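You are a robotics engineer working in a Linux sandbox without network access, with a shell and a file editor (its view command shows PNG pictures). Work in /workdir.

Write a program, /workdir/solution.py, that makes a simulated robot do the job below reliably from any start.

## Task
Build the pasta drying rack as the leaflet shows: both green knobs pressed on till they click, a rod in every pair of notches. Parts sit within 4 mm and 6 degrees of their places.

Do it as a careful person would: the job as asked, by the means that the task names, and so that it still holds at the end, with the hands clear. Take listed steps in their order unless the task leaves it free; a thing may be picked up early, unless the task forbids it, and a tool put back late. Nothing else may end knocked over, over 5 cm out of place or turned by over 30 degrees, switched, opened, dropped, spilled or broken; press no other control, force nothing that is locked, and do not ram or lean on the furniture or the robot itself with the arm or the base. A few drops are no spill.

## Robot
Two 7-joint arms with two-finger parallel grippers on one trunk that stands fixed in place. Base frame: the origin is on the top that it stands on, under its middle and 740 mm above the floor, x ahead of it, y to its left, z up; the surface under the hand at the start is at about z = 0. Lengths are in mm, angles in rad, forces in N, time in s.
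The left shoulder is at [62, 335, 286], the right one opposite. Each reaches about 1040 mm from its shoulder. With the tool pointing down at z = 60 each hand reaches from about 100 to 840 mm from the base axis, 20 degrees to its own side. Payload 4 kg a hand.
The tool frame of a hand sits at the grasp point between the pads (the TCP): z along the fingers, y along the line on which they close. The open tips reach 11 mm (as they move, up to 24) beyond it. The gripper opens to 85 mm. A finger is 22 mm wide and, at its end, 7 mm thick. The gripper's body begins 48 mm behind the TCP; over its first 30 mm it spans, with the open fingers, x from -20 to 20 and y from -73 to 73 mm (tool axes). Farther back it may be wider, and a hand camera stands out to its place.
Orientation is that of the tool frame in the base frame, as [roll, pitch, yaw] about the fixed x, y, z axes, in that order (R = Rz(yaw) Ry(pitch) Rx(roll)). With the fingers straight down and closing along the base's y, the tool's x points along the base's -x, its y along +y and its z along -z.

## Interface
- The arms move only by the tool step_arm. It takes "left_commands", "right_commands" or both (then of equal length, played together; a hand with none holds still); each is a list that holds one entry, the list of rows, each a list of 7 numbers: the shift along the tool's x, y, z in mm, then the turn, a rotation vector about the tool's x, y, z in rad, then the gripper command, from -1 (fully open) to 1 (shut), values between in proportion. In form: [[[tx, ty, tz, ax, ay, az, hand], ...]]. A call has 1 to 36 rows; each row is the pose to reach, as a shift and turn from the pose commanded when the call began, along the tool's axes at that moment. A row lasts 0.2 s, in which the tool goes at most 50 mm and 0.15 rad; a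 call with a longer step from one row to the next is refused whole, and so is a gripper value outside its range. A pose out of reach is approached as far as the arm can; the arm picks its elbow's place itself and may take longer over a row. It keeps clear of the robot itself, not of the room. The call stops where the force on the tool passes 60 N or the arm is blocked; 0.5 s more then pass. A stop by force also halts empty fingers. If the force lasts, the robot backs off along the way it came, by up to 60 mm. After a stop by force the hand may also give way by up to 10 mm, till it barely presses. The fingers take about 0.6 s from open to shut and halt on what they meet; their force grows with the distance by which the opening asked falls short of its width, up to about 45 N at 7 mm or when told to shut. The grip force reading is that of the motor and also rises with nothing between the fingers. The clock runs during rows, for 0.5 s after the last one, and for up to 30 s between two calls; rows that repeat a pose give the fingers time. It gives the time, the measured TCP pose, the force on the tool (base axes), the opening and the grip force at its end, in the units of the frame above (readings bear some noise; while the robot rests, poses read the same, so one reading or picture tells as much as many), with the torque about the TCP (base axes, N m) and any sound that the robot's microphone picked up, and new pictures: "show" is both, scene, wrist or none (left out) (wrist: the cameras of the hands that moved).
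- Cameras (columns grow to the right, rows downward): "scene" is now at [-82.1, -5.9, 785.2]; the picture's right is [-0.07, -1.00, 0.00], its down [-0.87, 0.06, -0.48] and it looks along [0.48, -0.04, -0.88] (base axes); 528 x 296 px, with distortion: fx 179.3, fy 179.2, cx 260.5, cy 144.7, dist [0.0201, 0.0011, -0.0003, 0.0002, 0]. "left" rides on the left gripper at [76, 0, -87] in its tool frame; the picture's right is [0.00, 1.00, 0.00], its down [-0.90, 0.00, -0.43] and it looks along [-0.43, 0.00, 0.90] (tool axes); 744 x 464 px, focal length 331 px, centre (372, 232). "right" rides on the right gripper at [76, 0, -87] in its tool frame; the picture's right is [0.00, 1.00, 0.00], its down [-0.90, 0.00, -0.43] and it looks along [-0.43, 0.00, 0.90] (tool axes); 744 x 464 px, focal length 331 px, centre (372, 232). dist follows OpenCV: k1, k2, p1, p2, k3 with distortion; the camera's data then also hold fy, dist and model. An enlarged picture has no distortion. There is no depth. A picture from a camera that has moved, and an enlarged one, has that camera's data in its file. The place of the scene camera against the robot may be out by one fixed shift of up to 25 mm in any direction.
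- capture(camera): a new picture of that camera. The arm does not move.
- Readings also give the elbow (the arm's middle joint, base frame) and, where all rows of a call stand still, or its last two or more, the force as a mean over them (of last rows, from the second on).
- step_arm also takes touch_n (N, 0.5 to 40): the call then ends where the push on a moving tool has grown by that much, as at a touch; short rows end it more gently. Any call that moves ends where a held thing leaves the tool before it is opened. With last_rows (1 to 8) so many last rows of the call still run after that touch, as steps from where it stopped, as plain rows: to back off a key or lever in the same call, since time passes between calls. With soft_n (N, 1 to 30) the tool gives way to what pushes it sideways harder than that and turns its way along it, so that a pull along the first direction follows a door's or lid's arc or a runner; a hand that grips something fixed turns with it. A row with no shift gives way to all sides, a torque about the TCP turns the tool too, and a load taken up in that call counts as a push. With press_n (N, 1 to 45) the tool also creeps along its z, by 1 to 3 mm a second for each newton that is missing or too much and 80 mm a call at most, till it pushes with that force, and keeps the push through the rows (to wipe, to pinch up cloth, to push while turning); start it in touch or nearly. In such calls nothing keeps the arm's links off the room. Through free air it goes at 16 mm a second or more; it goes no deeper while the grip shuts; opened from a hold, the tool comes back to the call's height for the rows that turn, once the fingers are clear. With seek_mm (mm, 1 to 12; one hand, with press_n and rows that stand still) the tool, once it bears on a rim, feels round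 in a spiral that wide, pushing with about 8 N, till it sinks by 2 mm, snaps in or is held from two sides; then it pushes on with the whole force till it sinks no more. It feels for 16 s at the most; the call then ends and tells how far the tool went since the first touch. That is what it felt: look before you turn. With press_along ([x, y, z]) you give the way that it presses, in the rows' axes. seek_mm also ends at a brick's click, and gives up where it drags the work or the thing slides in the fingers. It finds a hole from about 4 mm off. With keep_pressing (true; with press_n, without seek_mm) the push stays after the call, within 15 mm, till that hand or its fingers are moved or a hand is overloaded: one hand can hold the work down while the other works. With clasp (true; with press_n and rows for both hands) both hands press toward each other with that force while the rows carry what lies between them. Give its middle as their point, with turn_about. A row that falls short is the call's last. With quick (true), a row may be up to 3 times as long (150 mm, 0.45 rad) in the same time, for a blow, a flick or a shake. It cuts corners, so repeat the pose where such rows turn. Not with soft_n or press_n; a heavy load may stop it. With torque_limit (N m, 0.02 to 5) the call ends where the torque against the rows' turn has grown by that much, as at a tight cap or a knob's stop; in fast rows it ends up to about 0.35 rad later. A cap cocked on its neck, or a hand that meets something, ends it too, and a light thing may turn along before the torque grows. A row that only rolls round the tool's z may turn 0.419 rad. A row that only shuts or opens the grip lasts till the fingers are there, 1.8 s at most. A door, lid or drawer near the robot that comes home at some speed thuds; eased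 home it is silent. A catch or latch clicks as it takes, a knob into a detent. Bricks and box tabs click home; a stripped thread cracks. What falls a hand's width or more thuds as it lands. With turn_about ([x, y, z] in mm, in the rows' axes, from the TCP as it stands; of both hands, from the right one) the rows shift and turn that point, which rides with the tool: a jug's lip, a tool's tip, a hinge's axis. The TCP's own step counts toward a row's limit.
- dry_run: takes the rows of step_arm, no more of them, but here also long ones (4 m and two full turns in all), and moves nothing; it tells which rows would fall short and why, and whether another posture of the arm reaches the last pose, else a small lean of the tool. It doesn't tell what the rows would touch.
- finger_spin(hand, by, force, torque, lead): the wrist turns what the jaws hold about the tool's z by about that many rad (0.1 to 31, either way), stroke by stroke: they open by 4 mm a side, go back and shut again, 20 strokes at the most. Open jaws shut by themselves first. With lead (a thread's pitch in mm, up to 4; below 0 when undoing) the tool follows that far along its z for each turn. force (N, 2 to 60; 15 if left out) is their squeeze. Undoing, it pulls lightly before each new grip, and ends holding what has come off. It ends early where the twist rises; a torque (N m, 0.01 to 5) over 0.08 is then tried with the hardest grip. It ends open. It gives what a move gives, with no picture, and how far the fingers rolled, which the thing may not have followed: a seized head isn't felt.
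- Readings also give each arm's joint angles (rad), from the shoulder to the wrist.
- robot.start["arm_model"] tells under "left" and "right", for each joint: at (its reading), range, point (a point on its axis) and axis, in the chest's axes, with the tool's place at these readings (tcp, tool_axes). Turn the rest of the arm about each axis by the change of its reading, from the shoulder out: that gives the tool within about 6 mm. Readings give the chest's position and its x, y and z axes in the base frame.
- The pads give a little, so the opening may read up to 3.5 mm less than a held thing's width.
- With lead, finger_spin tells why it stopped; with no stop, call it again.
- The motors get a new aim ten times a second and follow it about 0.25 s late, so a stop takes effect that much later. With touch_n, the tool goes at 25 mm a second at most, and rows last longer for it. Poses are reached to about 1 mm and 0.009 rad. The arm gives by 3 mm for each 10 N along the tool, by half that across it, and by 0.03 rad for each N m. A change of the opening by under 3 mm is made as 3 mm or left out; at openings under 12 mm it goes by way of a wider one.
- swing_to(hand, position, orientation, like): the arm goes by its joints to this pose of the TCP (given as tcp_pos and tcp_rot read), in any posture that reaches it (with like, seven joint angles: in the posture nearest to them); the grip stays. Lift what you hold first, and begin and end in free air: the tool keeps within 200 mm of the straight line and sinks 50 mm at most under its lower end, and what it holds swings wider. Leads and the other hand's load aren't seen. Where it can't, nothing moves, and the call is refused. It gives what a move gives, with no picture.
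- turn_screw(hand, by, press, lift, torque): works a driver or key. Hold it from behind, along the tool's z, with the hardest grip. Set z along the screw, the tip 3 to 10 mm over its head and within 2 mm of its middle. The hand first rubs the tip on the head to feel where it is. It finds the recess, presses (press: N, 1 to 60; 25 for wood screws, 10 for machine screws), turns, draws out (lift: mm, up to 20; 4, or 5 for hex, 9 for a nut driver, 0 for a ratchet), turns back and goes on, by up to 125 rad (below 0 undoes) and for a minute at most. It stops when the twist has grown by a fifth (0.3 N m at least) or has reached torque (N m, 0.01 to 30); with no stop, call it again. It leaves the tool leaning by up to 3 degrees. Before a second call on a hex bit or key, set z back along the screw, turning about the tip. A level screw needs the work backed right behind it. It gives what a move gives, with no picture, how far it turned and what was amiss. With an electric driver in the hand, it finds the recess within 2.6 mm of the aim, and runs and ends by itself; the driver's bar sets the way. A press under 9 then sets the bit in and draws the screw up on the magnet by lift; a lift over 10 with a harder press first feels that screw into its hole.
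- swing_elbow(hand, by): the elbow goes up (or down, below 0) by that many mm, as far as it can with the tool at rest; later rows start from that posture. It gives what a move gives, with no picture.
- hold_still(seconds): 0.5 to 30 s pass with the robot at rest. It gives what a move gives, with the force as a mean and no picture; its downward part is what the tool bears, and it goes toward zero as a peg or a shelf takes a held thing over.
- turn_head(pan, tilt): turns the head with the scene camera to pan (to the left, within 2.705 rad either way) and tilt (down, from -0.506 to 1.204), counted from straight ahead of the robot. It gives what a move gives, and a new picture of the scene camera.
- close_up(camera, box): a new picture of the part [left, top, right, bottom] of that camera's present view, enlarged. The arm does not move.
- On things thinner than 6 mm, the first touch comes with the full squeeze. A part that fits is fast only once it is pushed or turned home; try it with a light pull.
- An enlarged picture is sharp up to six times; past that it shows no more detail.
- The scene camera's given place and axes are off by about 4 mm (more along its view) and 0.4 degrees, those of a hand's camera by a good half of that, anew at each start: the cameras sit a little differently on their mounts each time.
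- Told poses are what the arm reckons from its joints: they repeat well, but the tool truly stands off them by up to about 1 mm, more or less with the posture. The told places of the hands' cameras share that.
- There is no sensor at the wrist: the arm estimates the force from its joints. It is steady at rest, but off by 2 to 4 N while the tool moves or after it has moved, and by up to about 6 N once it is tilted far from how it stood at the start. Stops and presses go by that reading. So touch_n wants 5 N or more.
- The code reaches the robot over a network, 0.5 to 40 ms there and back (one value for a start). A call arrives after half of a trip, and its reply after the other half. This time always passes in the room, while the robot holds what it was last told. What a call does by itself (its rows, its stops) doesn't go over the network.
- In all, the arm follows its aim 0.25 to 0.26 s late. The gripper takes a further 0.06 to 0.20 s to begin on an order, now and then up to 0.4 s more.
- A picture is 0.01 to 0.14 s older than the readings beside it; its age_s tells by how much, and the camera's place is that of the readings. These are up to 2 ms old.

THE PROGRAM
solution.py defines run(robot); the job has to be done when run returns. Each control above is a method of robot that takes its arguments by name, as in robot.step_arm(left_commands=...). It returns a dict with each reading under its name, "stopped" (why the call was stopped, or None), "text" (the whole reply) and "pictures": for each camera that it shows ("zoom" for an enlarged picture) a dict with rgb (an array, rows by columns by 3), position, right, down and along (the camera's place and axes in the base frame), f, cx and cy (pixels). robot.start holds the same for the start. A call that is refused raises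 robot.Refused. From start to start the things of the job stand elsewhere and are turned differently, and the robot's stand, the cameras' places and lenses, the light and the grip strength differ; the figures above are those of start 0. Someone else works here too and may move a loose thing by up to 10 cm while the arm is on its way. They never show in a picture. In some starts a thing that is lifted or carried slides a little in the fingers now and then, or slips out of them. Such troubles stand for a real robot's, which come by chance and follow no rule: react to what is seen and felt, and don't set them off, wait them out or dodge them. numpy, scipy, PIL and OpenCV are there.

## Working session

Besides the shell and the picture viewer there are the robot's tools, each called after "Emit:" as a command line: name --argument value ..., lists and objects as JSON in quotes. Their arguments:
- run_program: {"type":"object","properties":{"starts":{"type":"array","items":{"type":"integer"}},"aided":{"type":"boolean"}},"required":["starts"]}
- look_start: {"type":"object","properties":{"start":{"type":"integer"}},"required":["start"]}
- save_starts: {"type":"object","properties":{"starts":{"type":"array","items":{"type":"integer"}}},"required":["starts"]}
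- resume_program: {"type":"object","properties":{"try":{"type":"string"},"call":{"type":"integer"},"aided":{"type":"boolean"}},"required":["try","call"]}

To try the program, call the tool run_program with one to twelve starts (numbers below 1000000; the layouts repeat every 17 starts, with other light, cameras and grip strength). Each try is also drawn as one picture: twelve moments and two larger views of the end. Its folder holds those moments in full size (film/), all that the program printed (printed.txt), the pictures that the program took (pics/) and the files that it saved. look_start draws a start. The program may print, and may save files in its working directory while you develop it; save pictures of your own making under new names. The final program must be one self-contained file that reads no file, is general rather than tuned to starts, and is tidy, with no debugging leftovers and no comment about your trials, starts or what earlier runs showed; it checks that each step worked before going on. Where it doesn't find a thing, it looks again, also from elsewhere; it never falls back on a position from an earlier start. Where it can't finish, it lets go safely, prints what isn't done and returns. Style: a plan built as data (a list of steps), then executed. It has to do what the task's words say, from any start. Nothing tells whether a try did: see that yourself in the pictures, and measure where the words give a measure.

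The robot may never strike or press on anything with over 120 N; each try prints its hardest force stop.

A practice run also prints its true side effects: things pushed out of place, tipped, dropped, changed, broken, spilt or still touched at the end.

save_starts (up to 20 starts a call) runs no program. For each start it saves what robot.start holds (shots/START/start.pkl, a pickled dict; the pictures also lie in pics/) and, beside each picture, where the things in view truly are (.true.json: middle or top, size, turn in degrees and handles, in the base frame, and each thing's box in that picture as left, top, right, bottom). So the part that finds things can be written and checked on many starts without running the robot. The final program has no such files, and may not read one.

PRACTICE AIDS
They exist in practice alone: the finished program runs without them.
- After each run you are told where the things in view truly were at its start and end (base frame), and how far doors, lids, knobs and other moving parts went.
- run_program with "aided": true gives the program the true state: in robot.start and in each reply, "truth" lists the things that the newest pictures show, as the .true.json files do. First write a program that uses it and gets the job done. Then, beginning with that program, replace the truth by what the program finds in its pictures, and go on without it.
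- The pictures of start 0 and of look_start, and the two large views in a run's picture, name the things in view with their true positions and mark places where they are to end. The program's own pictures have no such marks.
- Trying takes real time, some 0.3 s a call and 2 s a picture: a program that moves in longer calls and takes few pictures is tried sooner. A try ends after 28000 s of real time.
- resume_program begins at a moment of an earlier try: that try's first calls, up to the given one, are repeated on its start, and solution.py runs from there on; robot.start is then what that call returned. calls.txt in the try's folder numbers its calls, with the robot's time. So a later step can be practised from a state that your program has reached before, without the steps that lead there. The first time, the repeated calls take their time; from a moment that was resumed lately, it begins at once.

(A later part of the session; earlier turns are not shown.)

```bash
cd /workdir && cat src/j_builder.py src/z_run.py
```

```text
# ----------------------------------------------------------------------------
# Choosing how to take a part and where to put it
# ----------------------------------------------------------------------------

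HOVER = 95.0


def displaced(tool, offset):
    """The tool pose moved level toward its camera's side, aside and up."""
    aside = unit(tool[:3, 1] * [1, 1, 0])
    return shift(*np.dot(offset, [np.cross(Z, aside), aside, Z])) @ tool


def way_in(tool, kind, aside):
    """The tool's path to a grasp: a look from aside, the way in along the fingers, and the lift."""
    inward = [tool @ shift(z=-back) for back in np.linspace(HOVER, 0, 5)]
    return [tool @ shift(0, aside, -HOVER - 10), *inward, shift(z=HANDLING[kind].lift) @ tool]


def lesser_rests(hand):
    """Ways to let go of the held part however it hangs in the fingers, those that let it fall least first."""
    def fall(tool):
        part = Thing(hand.held.kind, tool @ hand.grip)
        return part.middle[2] - min(part.bottom, lowest(carried(tool[None], hand_spheres(hand.width)))[0])

    tools = sorted((TOOL_DOWN @ spin(Y, lean) for lean in np.linspace(-0.9, 0.9, 13)), key=fall)
    return [(pose(turn=(tool @ hand.grip)[:3, :3]), None) for tool in tools]


@dataclass
class Choice:
    """A way to take a thing: the tool's path, the posture at its start, and the rest if it is only to be set down."""
    cost: float
    hand: Hand
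    thing: Thing
    grasp: Grasp
    path: np.ndarray = None
    joints: np.ndarray = None
    rest: tuple = None


def feasible(choices, most=None):
    """The choices that can be carried out (or the first so many of them), the cheapest first."""
    return sorted(itertools.islice((choice for choice in choices if np.isfinite(choice.cost)), most), key=lambda choice: choice.cost)


class Planner(Workshop):
    """Finds grasps and places that the hands can reach without touching anything."""

    def __init__(self, robot):
        super().__init__(robot)
        self.blocked_grasps = []

    def cheapest(self, cost):
        """The index of the least cost. After setbacks chance has a say, so that the same thing isn't tried again."""
        cost = cost + self.setbacks * self.random.uniform(0, 1, len(cost))
        return int(cost.argmin()), float(cost.min())

    def way_to_take(self, hand, thing, grasp):
        """The best way for this hand to take the thing by this grasp."""
        tools = [thing.pose @ twin @ grasp.tool for twin in HANDLING[thing.kind].symmetries]
        paths = np.array([way_in(tool, thing.kind, aside) for tool in tools for aside in (-50, 50)
                          if tool[2, 2] < -0.5 and abs(tool[2, 1]) < 0.55])
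        if not len(paths):
            return Choice(np.inf, hand, thing, grasp)
        cost, joints = self.rate(hand, paths, grasp.opening, [thing], min(thing.bottom, BOARD_TOP))
        for blocked in self.blocked_grasps:
            changes = inverse(blocked) @ paths[:, -2]
            cost[(np.linalg.norm(changes[:, :3, 3], axis=1) < 30) & (np.abs(changes[:, 1, 1]) > 0.95)] = np.inf
        best, least = self.cheapest(cost)
        return Choice(least + grasp.cost, hand, thing, grasp, paths[best], joints[best])

    def way_to_fit(self, hand, step, part, grasp, grip):
        """The best way to bring a part, so gripped, to its seat: cost, the part's turn there, path and first posture."""
        handling, goal = HANDLING[step.kind], step.goal(self.built)
        ways = [(rank, twin, [far, handling.near_look, (0, 0, handling.entry), (0, 0, 0)])
                for rank, far in enumerate(handling.far_looks) for twin in handling.symmetries if twin[2, 2] > 0]
        paths = np.array([[displaced(goal @ twin @ inverse(grip), offset) for offset in offsets] for _, twin, offsets in ways])
        cost, joints = self.rate(hand, paths, grasp.release, [part], 0)
        room = clearance(carried(paths[:, 0] @ grip, part_spheres(part.shape)), self.obstacles(part), self.stands)
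        best, least = self.cheapest(np.where(room > 3, cost + 2 * ramp(-room, -20, 0) + [way[0] for way in ways], np.inf))
        return least, ways[best][1], paths[best], joints[best]

    def free_spots(self, near):
        """Places of bare table, away from everything, the best first."""
        spots = np.array([(x, y, 20.0, 0.0) for x in range(120, 500, 35) for y in range(-630, 631, 35)])
        bare = self.bareness(spots)
        room = clearance(spots[:, None], self.things, self.stands)
        worth = 250 * bare + 3 * np.minimum(room, 110) - 0.25 * np.linalg.norm(spots[:, :2] - near[:2], axis=1)
        worth[(room < 45) | (bare < -0.3)] = -np.inf
        chosen = []
        while len(chosen) < 16 and np.isfinite(worth.max()):
            chosen.append(spots[worth.argmax(), :2])
            worth[np.linalg.norm(spots[:, :2] - chosen[-1], axis=1) < 60] = -np.inf
        return chosen

    def way_to_set_down(self, hand, part, grasp, grip, rest, spots):
        """The best way to set a part, so gripped, down to rest: cost, its pose there and the posture above."""
        turn, next_grasp = rest
        twin = min(HANDLING[part.kind].symmetries, key=lambda twin: np.round((turn @ twin @ inverse(grip))[2, 2], 4))
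        tool = turn @ twin @ inverse(grip)
        if tool[2, 2] > -0.55 or abs(tool[2, 1]) > 0.25 or not spots:
            return np.inf, None, None
        places = np.array([Rest(part.kind, turn).placed(*spot, 0, k * np.pi / 6) for spot in spots for k in range(12)])
        raised = max(1.5 - lowest(carried(places[:1] @ twin @ inverse(grip), hand_spheres(grasp.width)))[0], 0)
        tools = shift(z=raised) @ places @ twin @ inverse(grip)
        cost, joints = self.rate(hand, np.stack([shift(z=60) @ tools, tools, tools @ shift(z=-60)], axis=1), grasp.release, [part], -5)
        if next_grasp:
            onward = np.array([way_in(place @ next_grasp.tool, part.kind, 0) for place in places])
            cost += np.min([self.rate(taker, onward, next_grasp.opening, [part], -5)[0] for taker in self.hands], axis=0)
            cost += raised / 4 if raised < 14 else np.inf
        spheres = carried(places, part_spheres(part.shape))
        cost += 3 * (1 - self.bareness(spheres).min(axis=1)) + np.linspace(0, 2, len(cost))
        best, least = self.cheapest(np.where(clearance(spheres, self.obstacles(part), self.stands) > 35, cost, np.inf))
        return least, shift(z=raised) @ places[best] @ twin, joints[best]

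    def takes(self, things, grasps):
        return feasible(self.way_to_take(*way) for way in itertools.product(self.hands, things, grasps))

    def choices(self, step, things):
        """Ways to take one of the things to its seat or, if there is none, to a better place on the table."""
        handling = HANDLING[step.kind]
        fitting = {(hand, grasp): self.way_to_fit(hand, step, things[0], grasp, inverse(grasp.tool))[0]
                   for hand in self.hands for grasp in handling.grasps}
        if not np.isfinite(min(fitting.values())):
            return []
        choices = feasible(replace(take, cost=take.cost + fitting[take.hand, take.grasp]) for take in self.takes(things, handling.grasps))
        takes = [] if choices else self.takes(things, handling.grasps + handling.shifts)
        spots = self.free_spots(takes[0].thing.middle) if takes else []
        for rest in handling.rests:
            costs = (self.way_to_set_down(take.hand, take.thing, take.grasp, inverse(take.grasp.tool), rest, spots)[0] for take in takes)
            choices = choices or feasible((replace(take, cost=take.cost + cost, rest=rest) for take, cost in zip(takes, costs)), 4)
        return choices

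    def choose(self, step, things):
        """The best way to take one of the things. Those that lie on the rack come first, as they may be in the way."""
        on_rack = [thing for thing in things if clearance(carried(thing.pose[None], part_spheres(thing.shape)), self.built.values()) < 3]
        for group in filter(None, (on_rack, things)):
            for choice in self.choices(step, group):
                DEBUG('choice', choice)
                return choice
        if self.blocked_grasps:
            self.blocked_grasps = []
            return self.choose(step, things)
        raise Trouble(f"no {step.kind} is seen that can be taken to its seat")


# ----------------------------------------------------------------------------
# Picking up, turning over and putting in place
# ----------------------------------------------------------------------------

NUDGES = [(0, 0), (0, 0), (0, 0), (1, 0), (-1, 0), (0, 1), (0, -1)]
MATE_SLACK = {"base": [3, 3, 0.4, 0.001, 0.001, 0.02], "post": [0.7, 0.7, 0.7, 0.02, 0.02, 0.03],
              "arm": [3, 3, 0.7, 0.015, 0.02, 0.04]}


class Builder(Planner):
    """Carries out steps of the plan."""

    def __init__(self, robot):
        super().__init__(robot)
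        self.clicked = set()

    def is_done(self, step):
        if step.name not in self.built:
            self.clicked.discard(step.name)
        return step.name in (self.clicked if step.clicks else self.built)

    def examine(self, choice):
        """Looks at a thing from the two places above it and corrects its pose."""
        hand, thing, views = choice.hand, choice.thing, []
        self.park(self.other(hand))
        hand.opening = choice.grasp.opening
        for k in (0, 1):
            self.travel(hand, choice.path[k], None if k else choice.joints, list(choice.path[k + 1:]))
            views += self.look(hand, *([] if thing.is_long else [thing.middle]), margin=30)
        starts = [(1.0, thing)]
        for rest in (rest for rest in RESTS if rest.kind == thing.kind):
            turned = (Thing(thing.kind, rest.placed(*thing.middle[:2], thing.bottom, thing.heading + h)) for h in rest.headings)
            starts += [(rest.odds, start) for start in turned if start.is_lying == thing.is_lying]
        results, others = [], self.around(thing)
        for odds, start in starts:
            result = fit_resting(start, views, others, span=18)
            results.append((odds * result.evidence, result))
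            if result.good and result.support > 0.93:
                break
        result = max(results, key=lambda item: item[0])[1]
        if thing.is_long and result.support < 0.9:
            tilted = strongest(fit_leaning(Thing(thing.kind, start), views, others, 5) for start in (thing.pose, result.pose))
            result = tilted if tilted.support > result.support + 0.08 else result
        DEBUG('fit', 'examine ' + thing.kind, result, thing, views, others)
        if not result.good or (thing.kind == "rod" and is_notched(Thing("rod", result.pose), views, others)):
            self.doubted.append(thing)
            raise Trouble(f"the {thing.kind} isn't where it was")
        thing.pose = result.pose

    def approach(self, step, things):
        """Chooses one of the things and brings a hand over it."""
        for _ in range(3):
            choice = self.choose(step, things)
            self.examine(choice)
            again = self.way_to_take(choice.hand, choice.thing, choice.grasp)
            if np.isfinite(again.cost):
                self.travel(choice.hand, again.path[1], again.joints, list(again.path[2:]))
                return replace(again, rest=choice.rest)
        raise Trouble(f"the {step.kind} can't be reached")

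    def seize(self, choice):
        """Goes down to the thing, shuts the fingers on it and sees how it sits in them."""
        hand, part, tool = choice.hand, choice.thing, choice.path[-2]
        hand.move(tool @ shift(z=-42), speed=25)
        if hand.go(tool, touch_n=9):
            if gap(hand.pose, tool)[0] > 7:
                self.blocked_grasps.append(tool)
                raise Trouble("the fingers met something")
            hand.go(shift(z=1.5) @ hand.aim)
        hand.set_opening(0)
        hand.held, hand.grasp, self.has_lifted = part, choice.grasp, True
        hand.grip = shift(*(inverse(hand.pose) @ tool)[:3, 3] * [1, 0, 1]) @ inverse(choice.grasp.tool)
        try:
            if not -4 < hand.width - choice.grasp.width < 3:
                raise Trouble(f"the {part.kind} wasn't caught")
            self.measure_grip(hand, self.look(hand, *([] if part.is_long else [part.middle])))
        except Trouble:
            self.let_go(hand)
            raise

    def check_hold(self, hand):
        """Raises if the part has left the fingers."""
        if hand.has_lost_hold:
            self.things.remove(hand.held)
            hand.held = None
            raise Trouble(SLIPPED)

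    def measure_grip(self, hand, views):
        """Corrects where the part sits in the fingers: it may have slid or swivelled between the pads."""
        self.check_hold(hand)
        part, tool = hand.held, views[0].tool
        part.pose, pads = tool @ hand.grip, tool @ PADS
        roll = 0.004 if part.is_long else 0.03
        angles = (0.13, 0.28, 0.45, 0.65) + (0.85, 1.05, 1.25) * (part.kind == "rod")
        swivels = [np.eye(4)] + [spin(Y, side * angle) for angle in angles for side in (-1, 1)]
        swivels += [] if part.is_long else [spin(X, -0.15), spin(X, 0.15)]
        fits = [fit_sliding(part, views, [3, 0.7, 3, roll, 0.04, 0.006], 5, frame=pads, span=12)]
        for drop, swivel in itertools.product((0, 12), swivels):
            if strongest(fits).good and strongest(fits).support > 0.88:
                break
            start = Thing(part.kind, shift(z=-drop) @ pads @ swivel @ inverse(pads) @ part.pose)
            fits.append(fit_sliding(start, views, [6, 0.7, 6, roll, 0.08, 0.006], 9, frame=pads, span=60))
        result = strongest(fits)
        DEBUG('fit', f'held {part.kind} ({len(fits)})', result, part, views, [], tool)
        if not result.good or result.fill < 0.15:
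            raise Trouble(f"the {part.kind} isn't seen in the fingers")
        part.pose, hand.grip = result.pose, inverse(tool) @ result.pose
        for view in views:
            view.load = [Thing(part.kind, part.pose)]

    def measure_mates(self, step, views):
        for mate in (self.built[name] for name in step.mates):
            result = fit(mate.shape, mate.pose, views, MATE_SLACK[mate.kind], 6, self.around(mate), mate.pose)
            DEBUG('fit', 'mate ' + mate.kind, result, mate, views, self.around(mate))
            if result.good:
                mate.pose = result.pose
            elif result.length > 20:
                raise Trouble(f"the {mate.kind} isn't where it was")

    def sight(self, hand, step):
        """Brings the part over its seat, seeing both on the way. Returns its pose in the seat, or None if it has slid."""
        handling, grip, views = HANDLING[step.kind], hand.grip, []
        cost, twin, path, joints = self.way_to_fit(hand, step, hand.held, hand.grasp, grip)
        if not np.isfinite(cost):
            raise Trouble("the seat can't be reached with this grip")
        for k in (0, 1):
            spot = path[k] @ grip @ inverse(hand.grip)
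            self.travel(hand, spot, None if k else joints, list(path[k + 1:]))
            mouth = min(step.mouths(self.built), key=lambda point: np.linalg.norm(point - apply(spot, (60, 0, 40))))
            seen = self.look(hand, [mouth, mouth - 10 * Z], apply(hand.pose @ hand.grip, handling.marks), margin=18)
            self.measure_grip(hand, seen)
            views += seen
            distance, angle = gap(grip, hand.grip)
            if distance > 10 or angle > 0.1:
                return None
        self.measure_mates(step, views)
        return step.goal(self.built) @ twin

    def align(self, hand, place):
        """Brings the held part to a pose, correcting the tool's position till the readings agree."""
        hand.move(place @ inverse(hand.grip), speed=20, rest=1)
        for _ in range(3):
            error = (place - hand.pose @ hand.grip)[:2, 3]
            if np.abs(error).max() < 0.55:
                break
            hand.move(shift(*error) @ hand.aim, rest=1)

    def insert(self, hand, step):
        """Lowers the held part onto its mates, looking and trying again till it is home."""
        handling = HANDLING[step.kind]
        for nudge in NUDGES:
            seat = self.sight(hand, step)
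            if seat is None:
                continue
            seat = shift(*np.multiply(nudge, 0.8 * handling.play)) @ seat
            hand.move(shift(z=handling.near_look[2]) @ seat @ inverse(hand.grip), speed=25)
            self.align(hand, shift(z=handling.entry + 4) @ seat)
            above = hand.aim
            hand.go(shift(z=(handling.drop or -3) - handling.entry - 4) @ above, touch_n=handling.push)
            self.check_hold(hand)
            short = (hand.pose @ hand.grip - seat)[2, 3]
            DEBUG('insert', step, hand, seat, short)
            if short < handling.drop + min(handling.entry / 2, 6):
                return
            hand.move(shift(z=8) @ above, speed=12)
        raise Trouble(f"the {step.kind} doesn't go in")

    def press_home(self, hand, step):
        """Presses down, harder each time, till a click is heard."""
        for force in (18, 24, 32):
            if not hand.clicked:
                hand.press(force)
        if hand.clicked:
            self.clicked.add(step.name)

    def let_go(self, hand):
        """Opens the fingers and draws them back along themselves."""
        if hand.held:
            hand.held.pose, hand.held = hand.pose @ hand.grip, None
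        hand.set_opening(hand.grasp.release)
        hand.move(hand.aim @ shift(z=-60), speed=15)

    def set_down(self, hand, rests):
        """Sets the held part down on the bare table, in the first of these ways that can be reached."""
        part, spots = hand.held, self.free_spots(hand.pose[:3, 3])
        self.park(self.other(hand))
        for rest in rests:
            cost, place, joints = self.way_to_set_down(hand, part, hand.grasp, hand.grip, rest, spots)
            if np.isfinite(cost):
                break
        else:
            raise Trouble("there is no place to set the part down")
        self.travel(hand, shift(z=60) @ place @ inverse(hand.grip), joints, [place @ inverse(hand.grip)])
        with suppress(Trouble):
            self.measure_grip(hand, self.look(hand, apply(hand.pose @ hand.grip, HANDLING[part.kind].marks), margin=18))
        DEBUG('setdown', hand, place)
        if hand.held is None:
            raise Trouble(SLIPPED)
        hand.go(shift(z=30) @ place @ inverse(hand.grip), speed=20)
        hand.go(shift(z=-34) @ hand.aim, touch_n=6)
        self.check_hold(hand)
        self.let_go(hand)
        part.pose = shift(z=-Thing(part.kind, place).bottom) @ place

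    def put_away(self, hand):
        """Frees a hand of what it holds, in the best way that is left."""
        if hand.held:
            self.set_down(hand, HANDLING[hand.held.kind].rests + lesser_rests(hand))

    def confirm(self, hand, step, part):
        """Looks whether the part that was let go sits in its place; if it is off, it counts as loose."""
        hand.go(hand.aim @ shift(z=-25))
        self.built.pop(step.name, None)
        views = self.look(hand, *([] if part.is_long else [part.middle]), margin=20)
        if not self.inspect(step, part, views, self.around(part), 0.65):
            raise Trouble(f"{step.name} isn't seen in its place")

    def carry_out(self, step):
        """One go at a step. It may only leave a part lying better for the next go."""
        for hand in self.hands:
            self.put_away(hand)
        in_place = self.built.get(step.name)
        choice = self.approach(step, [in_place] if in_place else self.loose(step.kind))
        hand, part = choice.hand, choice.thing
        self.seize(choice)
        hand.clicked = False
        if not in_place:
            hand.move(choice.path[-1] @ inverse(choice.path[-2]) @ hand.aim, speed=14)
            if choice.rest:
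                self.set_down(hand, [choice.rest])
                return
            self.insert(hand, step)
        if step.clicks:
            self.press_home(hand, step)
        self.let_go(hand)
        self.confirm(hand, step, part)

    def withdraw(self, hand):
        """Lifts what a hand holds, or draws its empty fingers back, unless that leaves it less room."""
        target = shift(z=60) @ hand.aim if hand.held else hand.aim @ shift(z=-60)
        joints = hand.can_reach([target])
        if hand.pose[2, 3] < 360 and joints is not None:
            before, after = self.room(hand, np.array([hand.joints, joints]))
            if after > min(before, TRAVEL_MARGIN):
                hand.go(target, touch_n=15)

    def back_off(self):
        """After a setback: takes the hands away from whatever they are at, and sets down what they hold."""
        for hand in self.hands:
            hand.wait()
            hand.aim = hand.pose
            with suppress(Trouble):
                self.check_hold(hand)
            with suppress(Trouble):
                self.withdraw(hand)
                self.put_away(hand)

    def leave(self):
        """Ends with the hands empty and clear. A part for which no place is found is lowered till it rests on something."""
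        self.back_off()
        for hand in self.hands:
            with suppress(Trouble):
                if hand.held:
                    hand.go(shift(z=-hand.pose[2, 3]) @ hand.aim, touch_n=6)
                    self.let_go(hand)
                self.park(hand)
# ----------------------------------------------------------------------------
# The job
# ----------------------------------------------------------------------------

MOST_GOES, MOST_SURVEYS = 8, 16


def work(builder):
    """Carries out the plan. Everything is surveyed at first, after each setback, and at the end as a check."""
    goes, tuned = dict.fromkeys((step.name for step in PLAN), 0), False
    for _ in range(MOST_SURVEYS):
        try:
            builder.survey()
            if not tuned:
                builder.tune_cameras()
                tuned = True
            if all(map(builder.is_done, PLAN)):
                return
            for step in itertools.filterfalse(builder.is_done, PLAN):
                while not builder.is_done(step):
                    if goes[step.name] == MOST_GOES:
                        return
                    goes[step.name] += 1
                    DEBUG('step', step, builder)
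                    builder.carry_out(step)
                builder.setbacks = 0
        except Trouble as trouble:
            print(f"Setback: {trouble}.")
            DEBUG('trouble', trouble, builder)
            builder.setbacks += 1
            builder.back_off()


def run(robot):
    builder = Builder(robot)
    work(builder)
    builder.leave()
    left = [step.name for step in PLAN if not builder.is_done(step)]
    print("Not done: " + ", ".join(left) + "." if left else "The rack is built.")
```

```bash
cd /workdir && cat src/c_kinematics.py src/f_hand.py src/g_motion.py
```

```text
# ----------------------------------------------------------------------------
# Arm kinematics
# ----------------------------------------------------------------------------

UPPER_ARM, FOREARM, WRIST_TO_TCP = 420.8, 314.4, 309.5


class Kinematics:
    """Forward and inverse kinematics of one arm, for many postures at once."""

    def __init__(self, model, chest):
        self.at = np.array(model["at"], float)
        self.low, self.high = np.array(model["range"], float).T
        self.points = apply(chest, model["point"])
        self.axes = unit(np.array(model["axis"]) @ chest[:3, :3].T)
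        tool_axes = Rotation.from_matrix(np.array(model["tool_axes"]).T).as_matrix()
        self.tool = chest @ pose(model["tcp"], tool_axes)
        self.cross = np.array([np.cross(np.eye(3), axis) for axis in self.axes])
        _, points, axes = self.forward(np.zeros((1, 7)))
        self.shoulder = np.r_[points[0, 0, :2], points[0, 1, 2]]
        self.sign = np.sign(axes[0].sum(axis=1))

    def forward(self, joints):
        """The tool poses and each joint's point and axis."""
        count = len(joints)
        turn, move = np.tile(np.eye(3), (count, 1, 1)), np.zeros((count, 3))
        points, axes = np.empty((count, 7, 3)), np.empty((count, 7, 3))
        for j, cross in enumerate(self.cross):
            points[:, j] = turn @ self.points[j] + move
            axes[:, j] = turn @ self.axes[j]
            angle = (joints[:, j] - self.at[j])[:, None, None]
            turn = turn @ (np.eye(3) + np.sin(angle) * cross + (1 - np.cos(angle)) * (cross @ cross))
            move = points[:, j] - turn @ self.points[j]
        tools = np.tile(np.eye(4), (count, 1, 1))
        tools[:, :3, :3] = turn @ self.tool[:3, :3]
        tools[:, :3, 3] = turn @ self.tool[:3, 3] + move
        return tools, points, axes

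    def polish(self, targets, joints, rounds=6):
        """The nearest postures that reach the targets, and whether they do."""
        joints = np.array(joints, float)
        for index in range(rounds + 1):
            tools, points, axes = self.forward(joints)
            twist = Rotation.from_matrix(targets[:, :3, :3] @ tools[:, :3, :3].transpose(0, 2, 1))
            error = np.c_[(targets[:, :3, 3] - tools[:, :3, 3]) / 300, twist.as_rotvec()]
            if index == rounds:
                return joints, np.linalg.norm(error, axis=1) < 0.003
            jac = np.concatenate([np.cross(axes, tools[:, None, :3, 3] - points) / 300, axes], axis=2)
            step = jac @ np.linalg.solve(jac.transpose(0, 2, 1) @ jac + 3e-4 * np.eye(6), error[..., None])
            joints += np.clip(step[..., 0], -0.35, 0.35)

    def guess(self, targets, swivel):
        """Elbow-up postures of the idealised arm, the elbow swung by swivel about the shoulder-wrist line."""
        reach = targets[:, :3, 3] - WRIST_TO_TCP * targets[:, :3, 2] - self.shoulder
        length = np.linalg.norm(reach, axis=1, keepdims=True)
        along = reach / length
        up = unit(Z - along * along[:, 2:])
        swivel = np.reshape(swivel, (-1, 1))
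        out = np.cos(swivel) * up + np.sin(swivel) * np.cross(along, up)
        cosine = np.clip((UPPER_ARM**2 + length**2 - FOREARM**2) / (2 * UPPER_ARM * length), -1, 0.9999)
        upper = cosine * along + np.sqrt(1 - cosine**2) * out
        fore = unit(reach - UPPER_ARM * upper)
        hinge = unit(np.cross(upper, fore))
        first = Rotation.from_matrix(np.stack([np.cross(hinge, upper), hinge, upper], axis=2))
        second = np.stack([np.cross(hinge, fore), hinge, fore], axis=1)
        last = second @ targets[:, :3, :3] @ np.diag([-1.0, -1.0, 1.0])
        bend = np.arccos(np.clip((upper * fore).sum(axis=1), -1, 1))
        return np.c_[self._ball(first.as_matrix(), True), bend, self._ball(last, False)] * self.sign

    @staticmethod
    def _ball(turn, untwisted_link):
        """z-y-z angles of a shoulder or wrist, on the branch that keeps the arm's links untwisted."""
        angles = np.c_[np.arctan2(turn[:, 1, 2], turn[:, 0, 2]), np.arccos(np.clip(turn[:, 2, 2], -1, 1)),
                       np.arctan2(turn[:, 2, 1], -turn[:, 2, 0])]
        flip = np.abs(angles[:, 2 if untwisted_link else 0]) > 2.2
        angles[flip] = angles[flip] * [1, -1, 1] + [np.pi, 0, np.pi]
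        return wrap(angles)

    def between(self, start, end, distance, angle):
        """Postures on the line between two postures, so many mm and rad of the tool apart at most."""
        tools = self.forward(np.linspace(start, end, 9))[0]
        steps = np.array([gap(a, b) for a, b in zip(tools, tools[1:])]) / [distance, angle]
        return np.linspace(start, end, int(8 * steps.max()) + 2)

    def slack(self, joints):
        """How far each posture is from its nearest joint limit or from the stretched arm."""
        room = np.minimum(joints - self.low, self.high - joints)
        room[:, 3] = np.minimum(room[:, 3] * 1.5, joints[:, 3] - 0.35)
        return room.min(axis=1)

    def solve(self, targets, swivel):
        """Postures for the targets, and their slack (negative where there is none)."""
        joints, reached = self.polish(targets, self.guess(targets, swivel), rounds=4)
        return joints, np.where(reached, self.slack(joints), -1.0)
# ----------------------------------------------------------------------------
# One arm with its gripper and camera
# ----------------------------------------------------------------------------

FULL_OPENING = 85.0
GIVE = 0.3  # mm that the arm yields for each newton
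SLIPPED = "the part has slipped out"


class Hand:
    """Moves one arm in base-frame poses and takes pictures with its camera."""

    def __init__(self, robot, name, readings):
        self.robot, self.name, self.readings = robot, name, readings
        chest = pose(readings["chest position"], np.array(readings["chest axes"], float).T)
        self.arm = Kinematics(readings["arm_model"][name], chest)
        self.side = np.sign(self.arm.shoulder[1])
        self.aim = self.pose
        self.opening = min(self.width, FULL_OPENING)
        self.camera = Camera(table_tint(readings["pictures"][name]["rgb"]))
        self.held, self.grasp, self.grip = None, None, None
        self.clicked = False

    @property
    def pose(self):
        turn = Rotation.from_euler("xyz", self.readings[self.name + "_tcp_rot"]).as_matrix()
        return pose(self.readings[self.name + "_tcp_pos"], turn)

    @property
    def joints(self):
        return np.array(self.readings[self.name + "_joint angles"], float)

    @property
    def width(self):
        return float(self.readings[self.name + "_width"])

    @property
    def force(self):
        return np.array(self.readings[self.name + "_force"], float)

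    @property
    def has_lost_hold(self):
        return self.held is not None and self.width < 4

    def call(self, control, **arguments):
        try:
            return getattr(self.robot, control)(**arguments)
        except self.robot.Refused as refusal:
            raise Trouble(f"{control} was refused") from refusal

    def note(self, reply, aim=None):
        """Keeps the readings of a reply; returns why the call stopped, if it did."""
        self.readings.update({key: value for key, value in reply.items() if key != "pictures"})
        self.clicked |= any(line.startswith("heard") and ("snap" in line or "click" in line) for line in reply["text"].splitlines())
        DEBUG('reply', self, reply)
        if aim is not None:
            distance, angle = gap(aim, self.pose)
            self.aim = self.pose if reply["stopped"] or distance > 2.5 or angle > 0.02 else aim
        return reply["stopped"]

    def is_at(self, target):
        distance, angle = gap(target, self.pose)
        return distance < 4 and angle < 0.03

    def row(self, target):
        change = inverse(self.aim) @ target
        return [*change[:3, 3].tolist(), *turn_of(change).tolist(), 1 - 2 * self.opening / FULL_OPENING]

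    def play(self, rows, aim, **options):
        return self.note(self.call("step_arm", **{self.name + "_commands": [rows]}, **options), aim)

    def follow(self, poses, **options):
        """Moves through the poses, a row for each; returns why it stopped, if it did."""
        poses = list(poses)
        while poses:
            rows, last = [], self.aim
            while poses and len(rows) < 34 and gap(self.aim, last)[1] < 2.6:
                distance, angle = gap(last, poses[0])
                share = 1 / max(distance / 48, angle / 0.145, 1)
                last = poses.pop(0) if share == 1 else blend(last, poses[0], share)
                rows.append(self.row(last))
            stopped = self.play(rows, last, **options)
            if stopped or not self.is_at(last):
                return stopped
        return None

    def go(self, target, speed=40.0, rest=0, **options):
        """A straight move, at speed mm a row; returns why it stopped, if it did."""
        distance, angle = gap(self.aim, target)
        count = int(max(distance / speed, angle / 0.12)) + 1
        return self.follow([blend(self.aim, target, k / count) for k in range(1, count + 1)] + [target] * rest, **options)

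    def move(self, target, speed=40.0, rest=0):
        """A straight move that has to get there."""
        for _ in range(2):
            if self.go(target, speed, rest):
                break
            if self.is_at(target):
                return
        raise Trouble(SLIPPED if self.has_lost_hold else "a move fell short")

    def swing(self, target, joints):
        """A move by the joints, into the posture nearest to the given one."""
        angles = Rotation.from_matrix(target[:3, :3]).as_euler("xyz")
        reply = self.call("swing_to", hand=self.name, position=target[:3, 3].tolist(), orientation=angles.tolist(), like=joints.tolist())
        if self.note(reply, target):
            raise Trouble("a move was stopped")

    def can_reach(self, targets):
        """The posture in which the arm, going on from its present one, reaches the last target; None if it can't."""
        joints = self.joints[None]
        for target in targets:
            joints, reached = self.arm.polish(target[None], joints, rounds=8)
            if not reached[0] or self.arm.slack(joints)[0] < 0.05:
                return None
        return joints[0]

    def set_opening(self, opening):
        self.opening = opening
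        return self.go(self.aim, rest=2)

    def press(self, force):
        """Creeps down till it pushes with this force, then eases off."""
        self.play([self.row(self.aim)] * 8, None, press_n=force, press_along=(-self.aim[2, :3]).tolist())
        self.aim = self.pose
        self.go(shift(z=GIVE * max(self.force[2] - 4, 0)) @ self.aim)
        self.aim = self.pose

    def wait(self, seconds=0.5):
        self.note(self.call("hold_still", seconds=seconds))

    def look(self):
        """A picture taken at rest."""
        self.wait()
        return View(self.call("capture", camera=self.name)["pictures"][self.name], self.width, self.camera)

    def zoom(self, view, points, margin=8.0):
        """An enlarged picture of these points, with a margin in mm; None if they are out of the picture."""
        points = np.atleast_2d(points)
        pixels = view.project(points)
        if not view.inside(pixels.mean(axis=0), -10):
            return None
        pad = margin * view.focal / view.depth(points).min()
        share = np.clip(((np.ptp(pixels, axis=0) + 2 * pad) / view.size).max(), 1 / 5, 0.8)
        half = view.size * share / 2
        centre = np.clip((pixels.min(axis=0) + pixels.max(axis=0)) / 2, half, view.size - half)
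        box = np.r_[centre - half, centre + half]
        zoomed = View(self.call("close_up", camera=self.name, box=box.tolist())["pictures"]["zoom"], self.width, self.camera)
        zoomed.table = view.table + [0, 0, exposure_step(view, zoomed, box)]
        return zoomed
# ----------------------------------------------------------------------------
# Moving without touching anything
# ----------------------------------------------------------------------------

TRAVEL_MARGIN = 25.0
ELBOW_SWINGS = np.array([0.0, -0.45, 0.45])
PADS = shift(z=12)
TRUNK = np.r_[np.linspace((0, 0, 0, 48), (0, 0, 180, 48), 7), np.linspace((-15, 0, 220, 48), (-82, 0, 785, 70), 10)]


def hand_spheres(width):
    """Spheres (x, y, z, radius) round the fingers, the gripper, its camera and the wrist, in the tool frame."""
    half, tip = width / 2, fingertip(width)
    finger = np.concatenate(
        [np.linspace((x, half + 3.5, tip - 3.5, 3.5), (x, half + 3.5, tip - 35, 3.5), 5) for x in (-7.5, 0, 7.5)]
        + [np.linspace((x, half + 9.5, tip - 11, 5), (x, half + 9.5, tip - 41, 5), 4) for x in (-3.5, 3.5)]
        + [np.linspace((x, half + 20, tip - 51, 14), (x, 58, -76, 16), 4) for x in (-4, 4)]
        + [[(x, half + y, tip, 0) for x in (-11, 11) for y in (0, 7)], [(0, 14, -68, 21), (0, 34, -78, 22)]])
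    body = np.concatenate([np.linspace((0, 0, -110, 42), (0, 0, -275, 48), 6), [(0, 0, -WRIST_TO_TCP, 60)],
                           [(-40, 0, -96, 21), (-40, 0, -112, 21), (58, 0, -104, 19), (76, 0, -99, 20), (88, 0, -101, 20)],
                           np.linspace((56, -28, -151, 26), (56, 28, -151, 26), 3)])
    return np.r_[finger, finger * [1, -1, 1, 1], body]


def part_spheres(shape):
    """Spheres along the longest axis of a part."""
    low, high = shape.bounds
    half = (high - low) / 2
    radius = np.linalg.norm(np.sort(half)[:2])
    along = np.eye(3)[half.argmax()] * max(half.max() - 0.6 * radius, 0)
    count = int(half.max() / 7) + 1
    return np.c_[np.linspace(low + half - along, low + half + along, count), np.full(count, radius)]


def carried(tools, spheres):
    """The spheres, given in the tool frame, at each of the tool poses."""
    centres = spheres[:, :3] @ tools[:, :3, :3].transpose(0, 2, 1) + tools[:, None, :3, 3]
    return np.concatenate([centres, np.broadcast_to(spheres[:, 3:], (*centres.shape[:2], 1))], axis=2)


def hanging_spheres(hand):
    """Spheres, in the tool frame, over where the held part would pass if its longer end sank."""
    angles = -np.sign(hand.grip[0, 3]) * np.linspace(0, 1.2, 8)
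    grips = np.array([PADS @ spin(Y, angle) @ inverse(PADS) @ hand.grip for angle in angles])
    return carried(grips, part_spheres(hand.held.shape)).reshape(-1, 4)


def link_spheres(points):
    """Spheres round the upper arm and the forearm, from each posture's joint points."""
    shoulder, elbow, wrist = (np.c_[points[:, j], np.full(len(points), r)] for j, r in ((1, 60), (3, 58), (5, 50)))
    return np.stack([*np.linspace(shoulder, elbow, 7)[2:], *np.linspace(elbow, wrist, 6)[1:-1]], axis=1)


def stand_spheres(hand):
    """Spheres round the fixed stand of an arm and its shoulder."""
    x, y, z = hand.arm.shoulder
    return np.r_[np.linspace((x, y, 0, 54), (x, y, z - 90, 54), 7), [(x, y, z - 15, 82), (x, y, z + 50, 75)]]


def clearance(spheres, things, balls=None):
    """For each set of spheres, its least distance from the things and from other spheres."""
    centres = spheres[..., :3].reshape(-1, 3)
    least = np.full(len(centres), np.inf)
    for thing in things:
        least = np.minimum(least, thing.shape.distance(apply(inverse(thing.pose), centres)))
    if balls is not None:
        least = np.minimum(least, (cdist(centres, balls[:, :3]) - balls[:, 3]).min(axis=1))
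    return (least.reshape(spheres.shape[:-1]) - spheres[..., 3]).min(axis=-1)


def lowest(spheres):
    return (spheres[..., 2] - spheres[..., 3]).min(axis=-1)


class Way:
    """The search for a way between two postures of an arm.

    The way keeps clear of everything by a margin that grows away from its ends; where it is narrow, by a share of that.
    A round rod can swivel between the pads, so it isn't carried low over tall things, except those that are under it at an end.
    """

    def __init__(self, arms, hand, goal):
        self.arms, self.hand, self.share = arms, hand, 1.0
        self.ends = np.array([hand.joints, goal])
        self.end_points, gaps = self.points(self.ends), arms.gaps(hand, self.ends)
        self.allowed = np.minimum(0.7 * gaps, gaps - 3)
        others = arms.obstacles(hand.held) if hand.held and hand.held.kind == "rod" else []
        self.tall = [thing for thing in others if thing.middle[2] > 70 and self.can_hang(self.ends, [thing]).all()]

    def points(self, joints):
        return self.hand.arm.forward(np.array(joints))[0][:, :3, 3]

    def can_hang(self, joints, things):
        return clearance(carried(self.hand.arm.forward(joints)[0], hanging_spheres(self.hand)), things) > 5

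    def distances(self, some, others):
        return cdist(self.points(some), self.points(others)) / 200 + cdist(some, others)

    def is_clear(self, joints):
        away = np.maximum(cdist(self.points(joints), self.end_points) - 15, 0)[..., None]
        margin = np.minimum(np.maximum(self.allowed, 0) + 0.15 * away, TRAVEL_MARGIN)
        wanted = self.share * margin + np.minimum(self.allowed + 0.3 * away, 0)
        clear = (self.arms.gaps(self.hand, joints) >= wanted.min(axis=1)).all(axis=1)
        return clear & self.can_hang(joints, self.tall) if self.tall and self.share > 0.7 else clear

    def advance(self, start, end):
        """The end posture if the straight way to it is free, else one well short of where it is blocked."""
        joints = self.hand.arm.between(start, end, 15, 0.07)
        clear = self.is_clear(joints)
        return end if clear.all() else joints[int(0.7 * clear.argmin())]

    def detours(self):
        """Postures above the line between the ends, scattered round it, and drawn lengthwise from the start."""
        hand, random = self.hand, self.arms.random
        along = hand.pose[:3, :3] @ Thing(hand.held.kind, hand.grip).axis if hand.held else hand.pose[:3, 0]
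        lifts = [(share, Z * height) for share in np.linspace(0, 1, 5) for height in range(50, 400, 60)]
        draws = [(0, along * length + Z * height) for length in range(-270, 271, 60) for height in (-25, 0, 120, 240)]
        sizes = np.minimum(random.uniform(0.15, 1.8, (300, 1)), 1)
        scattered = zip(random.uniform(-0.5, 1.5, 300).clip(0, 1), sizes * random.uniform((-170, -170, -30), (170, 170, 330), (300, 3)))
        shares, moves = (np.array(column) for column in zip(*lifts, *draws, *scattered))
        joints = self.ends[0] + shares[:, None] * (self.ends[1] - self.ends[0])
        tools = hand.arm.forward(joints)[0]
        tools[:, :3, 3] += moves
        tools[-150:, :3, :3] = Rotation.from_rotvec(sizes[-150:] * random.normal(0, 0.2, (150, 3))).as_matrix() @ tools[-150:, :3, :3]
        joints, reached = hand.arm.polish(tools, joints)
        return joints[reached & (hand.arm.slack(joints) > 0.08) & (tools[:, 2, 3] < 620)]

    def variants(self, count):
        """Postures at random round both ends, the tool pointing more or less down."""
        arm, random = self.hand.arm, self.arms.random
        joints = self.ends[random.integers(2, size=count)] + random.normal(0, [0.3, 0.3, 0.1, 0.3, 0.3, 0.3, 0.9], (count, 7))
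        return joints[(arm.slack(joints) > 0.08) & (arm.forward(joints)[0][:, 2, 2] < -0.6)]

    def shortest(self, stops):
        """The shortest free way that goes by some of these postures, roomy ones by choice; None if none is found."""
        tightness = 40 / np.r_[99, 99, np.clip(self.arms.room(self.hand, stops), TRAVEL_MARGIN, 99)]
        nodes, cleared = np.r_[self.ends, stops], set()
        cost = self.distances(nodes, nodes) * (tightness + tightness[:, None]) + 0.8
        for _ in range(250):
            previous, path = dijkstra(cost, indices=1, return_predecessors=True)[1], [0]
            if previous[0] < 0:
                break
            while path[-1] != 1:
                path.append(previous[path[-1]])
            for leg in zip(path, path[1:]):
                if leg not in cleared and not np.array_equal(self.advance(*nodes[list(leg)]), nodes[leg[1]]):
                    cost[leg] = cost[leg[::-1]] = 0
                    break
                cleared.add(leg)
            else:
                return nodes[path]
        return None

    def threaded(self, targets):
        """A way found by growing free branches from both ends toward the targets till two meet; None if none do."""
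        trees = [[[end]] for end in self.ends]
        for target in targets:
            tips = []
            for tree in sorted(trees, key=len):
                branch = tree[self.distances([target], [branch[-1] for branch in tree]).argmin()]
                target = self.advance(branch[-1], target)
                if np.array_equal(target, branch[-1]):
                    break
                tree.append(branch + [target])
                tips.append(target)
            if len(tips) == 2 and np.array_equal(*tips):
                return np.array(trees[0][-1] + trees[1][-1][-2::-1])
        return None

    def find(self):
        """The postures at the corners of the way."""
        for self.share in (1.0, 0.8, 0.6, 0.45, 0.3, 0.2):
            if np.array_equal(self.advance(*self.ends), self.ends[1]):
                return self.ends
            detours = self.detours()
            way = self.shortest(detours[self.is_clear(detours)])
            if way is None:
                way = self.threaded(self.arms.random.permutation(np.r_[detours, self.variants(900)]))
                shorter = None if way is None else self.shortest(way[1:-1])
                way = way if shorter is None else shorter
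            if way is not None:
                return way
        raise Trouble("there is no free way")


class Arms:
    """Both arms among the things on the table."""

    def __init__(self, robot):
        readings = dict(robot.start)
        self.hands = [Hand(robot, name, readings) for name in HANDS]
        self.things = [Thing("unseen", np.eye(4)), Thing("wall", np.eye(4))]
        self.stands = np.concatenate([TRUNK] + [stand_spheres(hand) for hand in self.hands])
        self.random = np.random.default_rng(0)

    def other(self, hand):
        return self.hands[hand is self.hands[0]]

    def obstacles(self, *ignored):
        return [thing for thing in self.things if thing not in ignored]

    def load(self, hand):
        """Spheres round the hand and what it holds, in the tool frame."""
        spheres = hand_spheres(hand.width if hand.held else hand.opening)
        return np.r_[spheres, carried(hand.grip[None], part_spheres(hand.held.shape))[0]] if hand.held else spheres

    def gaps(self, hand, joints):
        """For each posture, three distances: of the load from the table and from all else, and of the links from all else."""
        other, things = self.other(hand), self.obstacles(hand.held)
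        tools, points, _ = other.arm.forward(other.joints[None])
        rest = np.r_[link_spheres(points)[0], carried(tools, self.load(other)[-16:])[0], carried(tools, np.array([[0, 0, -40, 80]]))[0]]
        tools, points, _ = hand.arm.forward(joints)
        load, links = carried(tools, self.load(hand)), link_spheres(points)
        front, upper_arm = load[:, -36:, None], links[:, None, :3]
        own = np.linalg.norm((front - upper_arm)[..., :3], axis=3) - (front + upper_arm)[..., 3]
        return np.c_[lowest(load) - BOARD_TOP, np.minimum(clearance(load, things, np.r_[rest, self.stands]), own.min(axis=(1, 2))),
                     clearance(links, things, np.r_[rest, TRUNK, stand_spheres(other)])]

    def room(self, hand, joints):
        return self.gaps(hand, joints).min(axis=1)

    def postures(self, hand, paths):
        """For each short path of tool poses: the best posture at its start, and a cost (infinite without one)."""
        count, length = paths.shape[:2]
        paths, swivels = np.repeat(paths, len(ELBOW_SWINGS), axis=0), np.tile(ELBOW_SWINGS, count)
        first, slack = hand.arm.solve(paths[:, 0], swivels)
        joints = first.copy()
        for k in range(length):
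            alive = np.flatnonzero(slack > 0.06)
            if len(alive):
                joints[alive], reached = hand.arm.polish(paths[alive, k], joints[alive], rounds=4)
                links = link_spheres(hand.arm.forward(joints[alive])[1])
                free = clearance(links, self.obstacles(hand.held), np.r_[TRUNK, stand_spheres(self.other(hand))]) > 20
                slack[alive] = np.where(reached & free, np.minimum(slack[alive], hand.arm.slack(joints[alive])), -1)
        cost = np.where(slack > 0.06, 8 * np.maximum(0.35 - slack, 0) + 1.5 * np.abs(swivels), np.inf).reshape(count, -1)
        best = cost.argmin(axis=1)
        return first.reshape(count, -1, 7)[np.arange(count), best], cost.min(axis=1)

    def travel(self, hand, target, joints=None, onward=()):
        """Takes the tool to the target through free air, into a posture from which it can reach the onward poses."""
        if joints is None:
            (joints,), (cost,) = self.postures(hand, np.array([[target, *onward]]))
            if not np.isfinite(cost):
                raise Trouble("a pose is out of reach")
        distance, angle = gap(hand.pose, target)
        near = distance < 260 and angle < 0.6 and hand.can_reach([target, *onward]) is not None
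        route = Way(self, hand, hand.can_reach([target]) if near else joints).find()
        DEBUG('route', hand, route)
        for leg, (start, end) in enumerate(zip(route, route[1:]), 2):
            tools = hand.arm.forward(hand.arm.between(start, end, 40, 0.125))[0]
            if leg == len(route):
                tools[-1] = target
            if hand.follow(tools[1:]):
                raise Trouble(SLIPPED if hand.has_lost_hold else "a move was stopped")
            if not hand.is_at(tools[-1]):
                self.swing(hand, tools[-1], end)
        if hand.can_reach(onward or [target]) is None:
            self.swing(hand, target, joints)

    def swing(self, hand, target, joints):
        """Takes the arm by its joints, along a free way, into this posture at the target."""
        route = Way(self, hand, joints).find()
        DEBUG('route', hand, route)
        for tool, posture in zip([*hand.arm.forward(route)[0][1:-1], target], route[1:]):
            hand.swing(tool, posture)

    def park(self, hand):
        """Takes a hand out of the other one's way."""
        spot = tool_down((130, 670 * hand.side, 400), 0.6 * hand.side)
        if not hand.is_at(spot):
            self.travel(hand, spot)

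    def rate(self, hand, paths, opening, ignored, floor):
        """For each path of tool poses: a cost (infinite if the hand would touch or not reach), and its first posture."""
        spheres = carried(paths.reshape(-1, 4, 4), hand_spheres(opening))
        room = clearance(spheres, self.obstacles(*ignored), self.stands).reshape(len(paths), -1).min(axis=1)
        height = lowest(spheres).reshape(len(paths), -1).min(axis=1)
        wrists = paths[..., :3, 3] - WRIST_TO_TCP * paths[..., :3, 2]
        in_front = (wrists[..., 0] > np.where(wrists[..., 1] * hand.side > 450, -200, 0)).all(axis=1)
        free = (room > 0.5) & (height > floor + 0.8) & in_front
        cost, joints = np.full(len(paths), np.inf), np.zeros((len(paths), 7))
        if free.any():
            joints[free], cost[free] = self.postures(hand, paths[free])
        turning, slant = 0.12 * np.abs(joints - hand.joints)[:, 4:].max(axis=1), 7 * np.abs(paths[:, 0, 2, 1])
        return cost + 4 * ramp(-room, -14, 0) + 0.7 * (height < BOARD_TOP + 1) + turning + slant, joints
```

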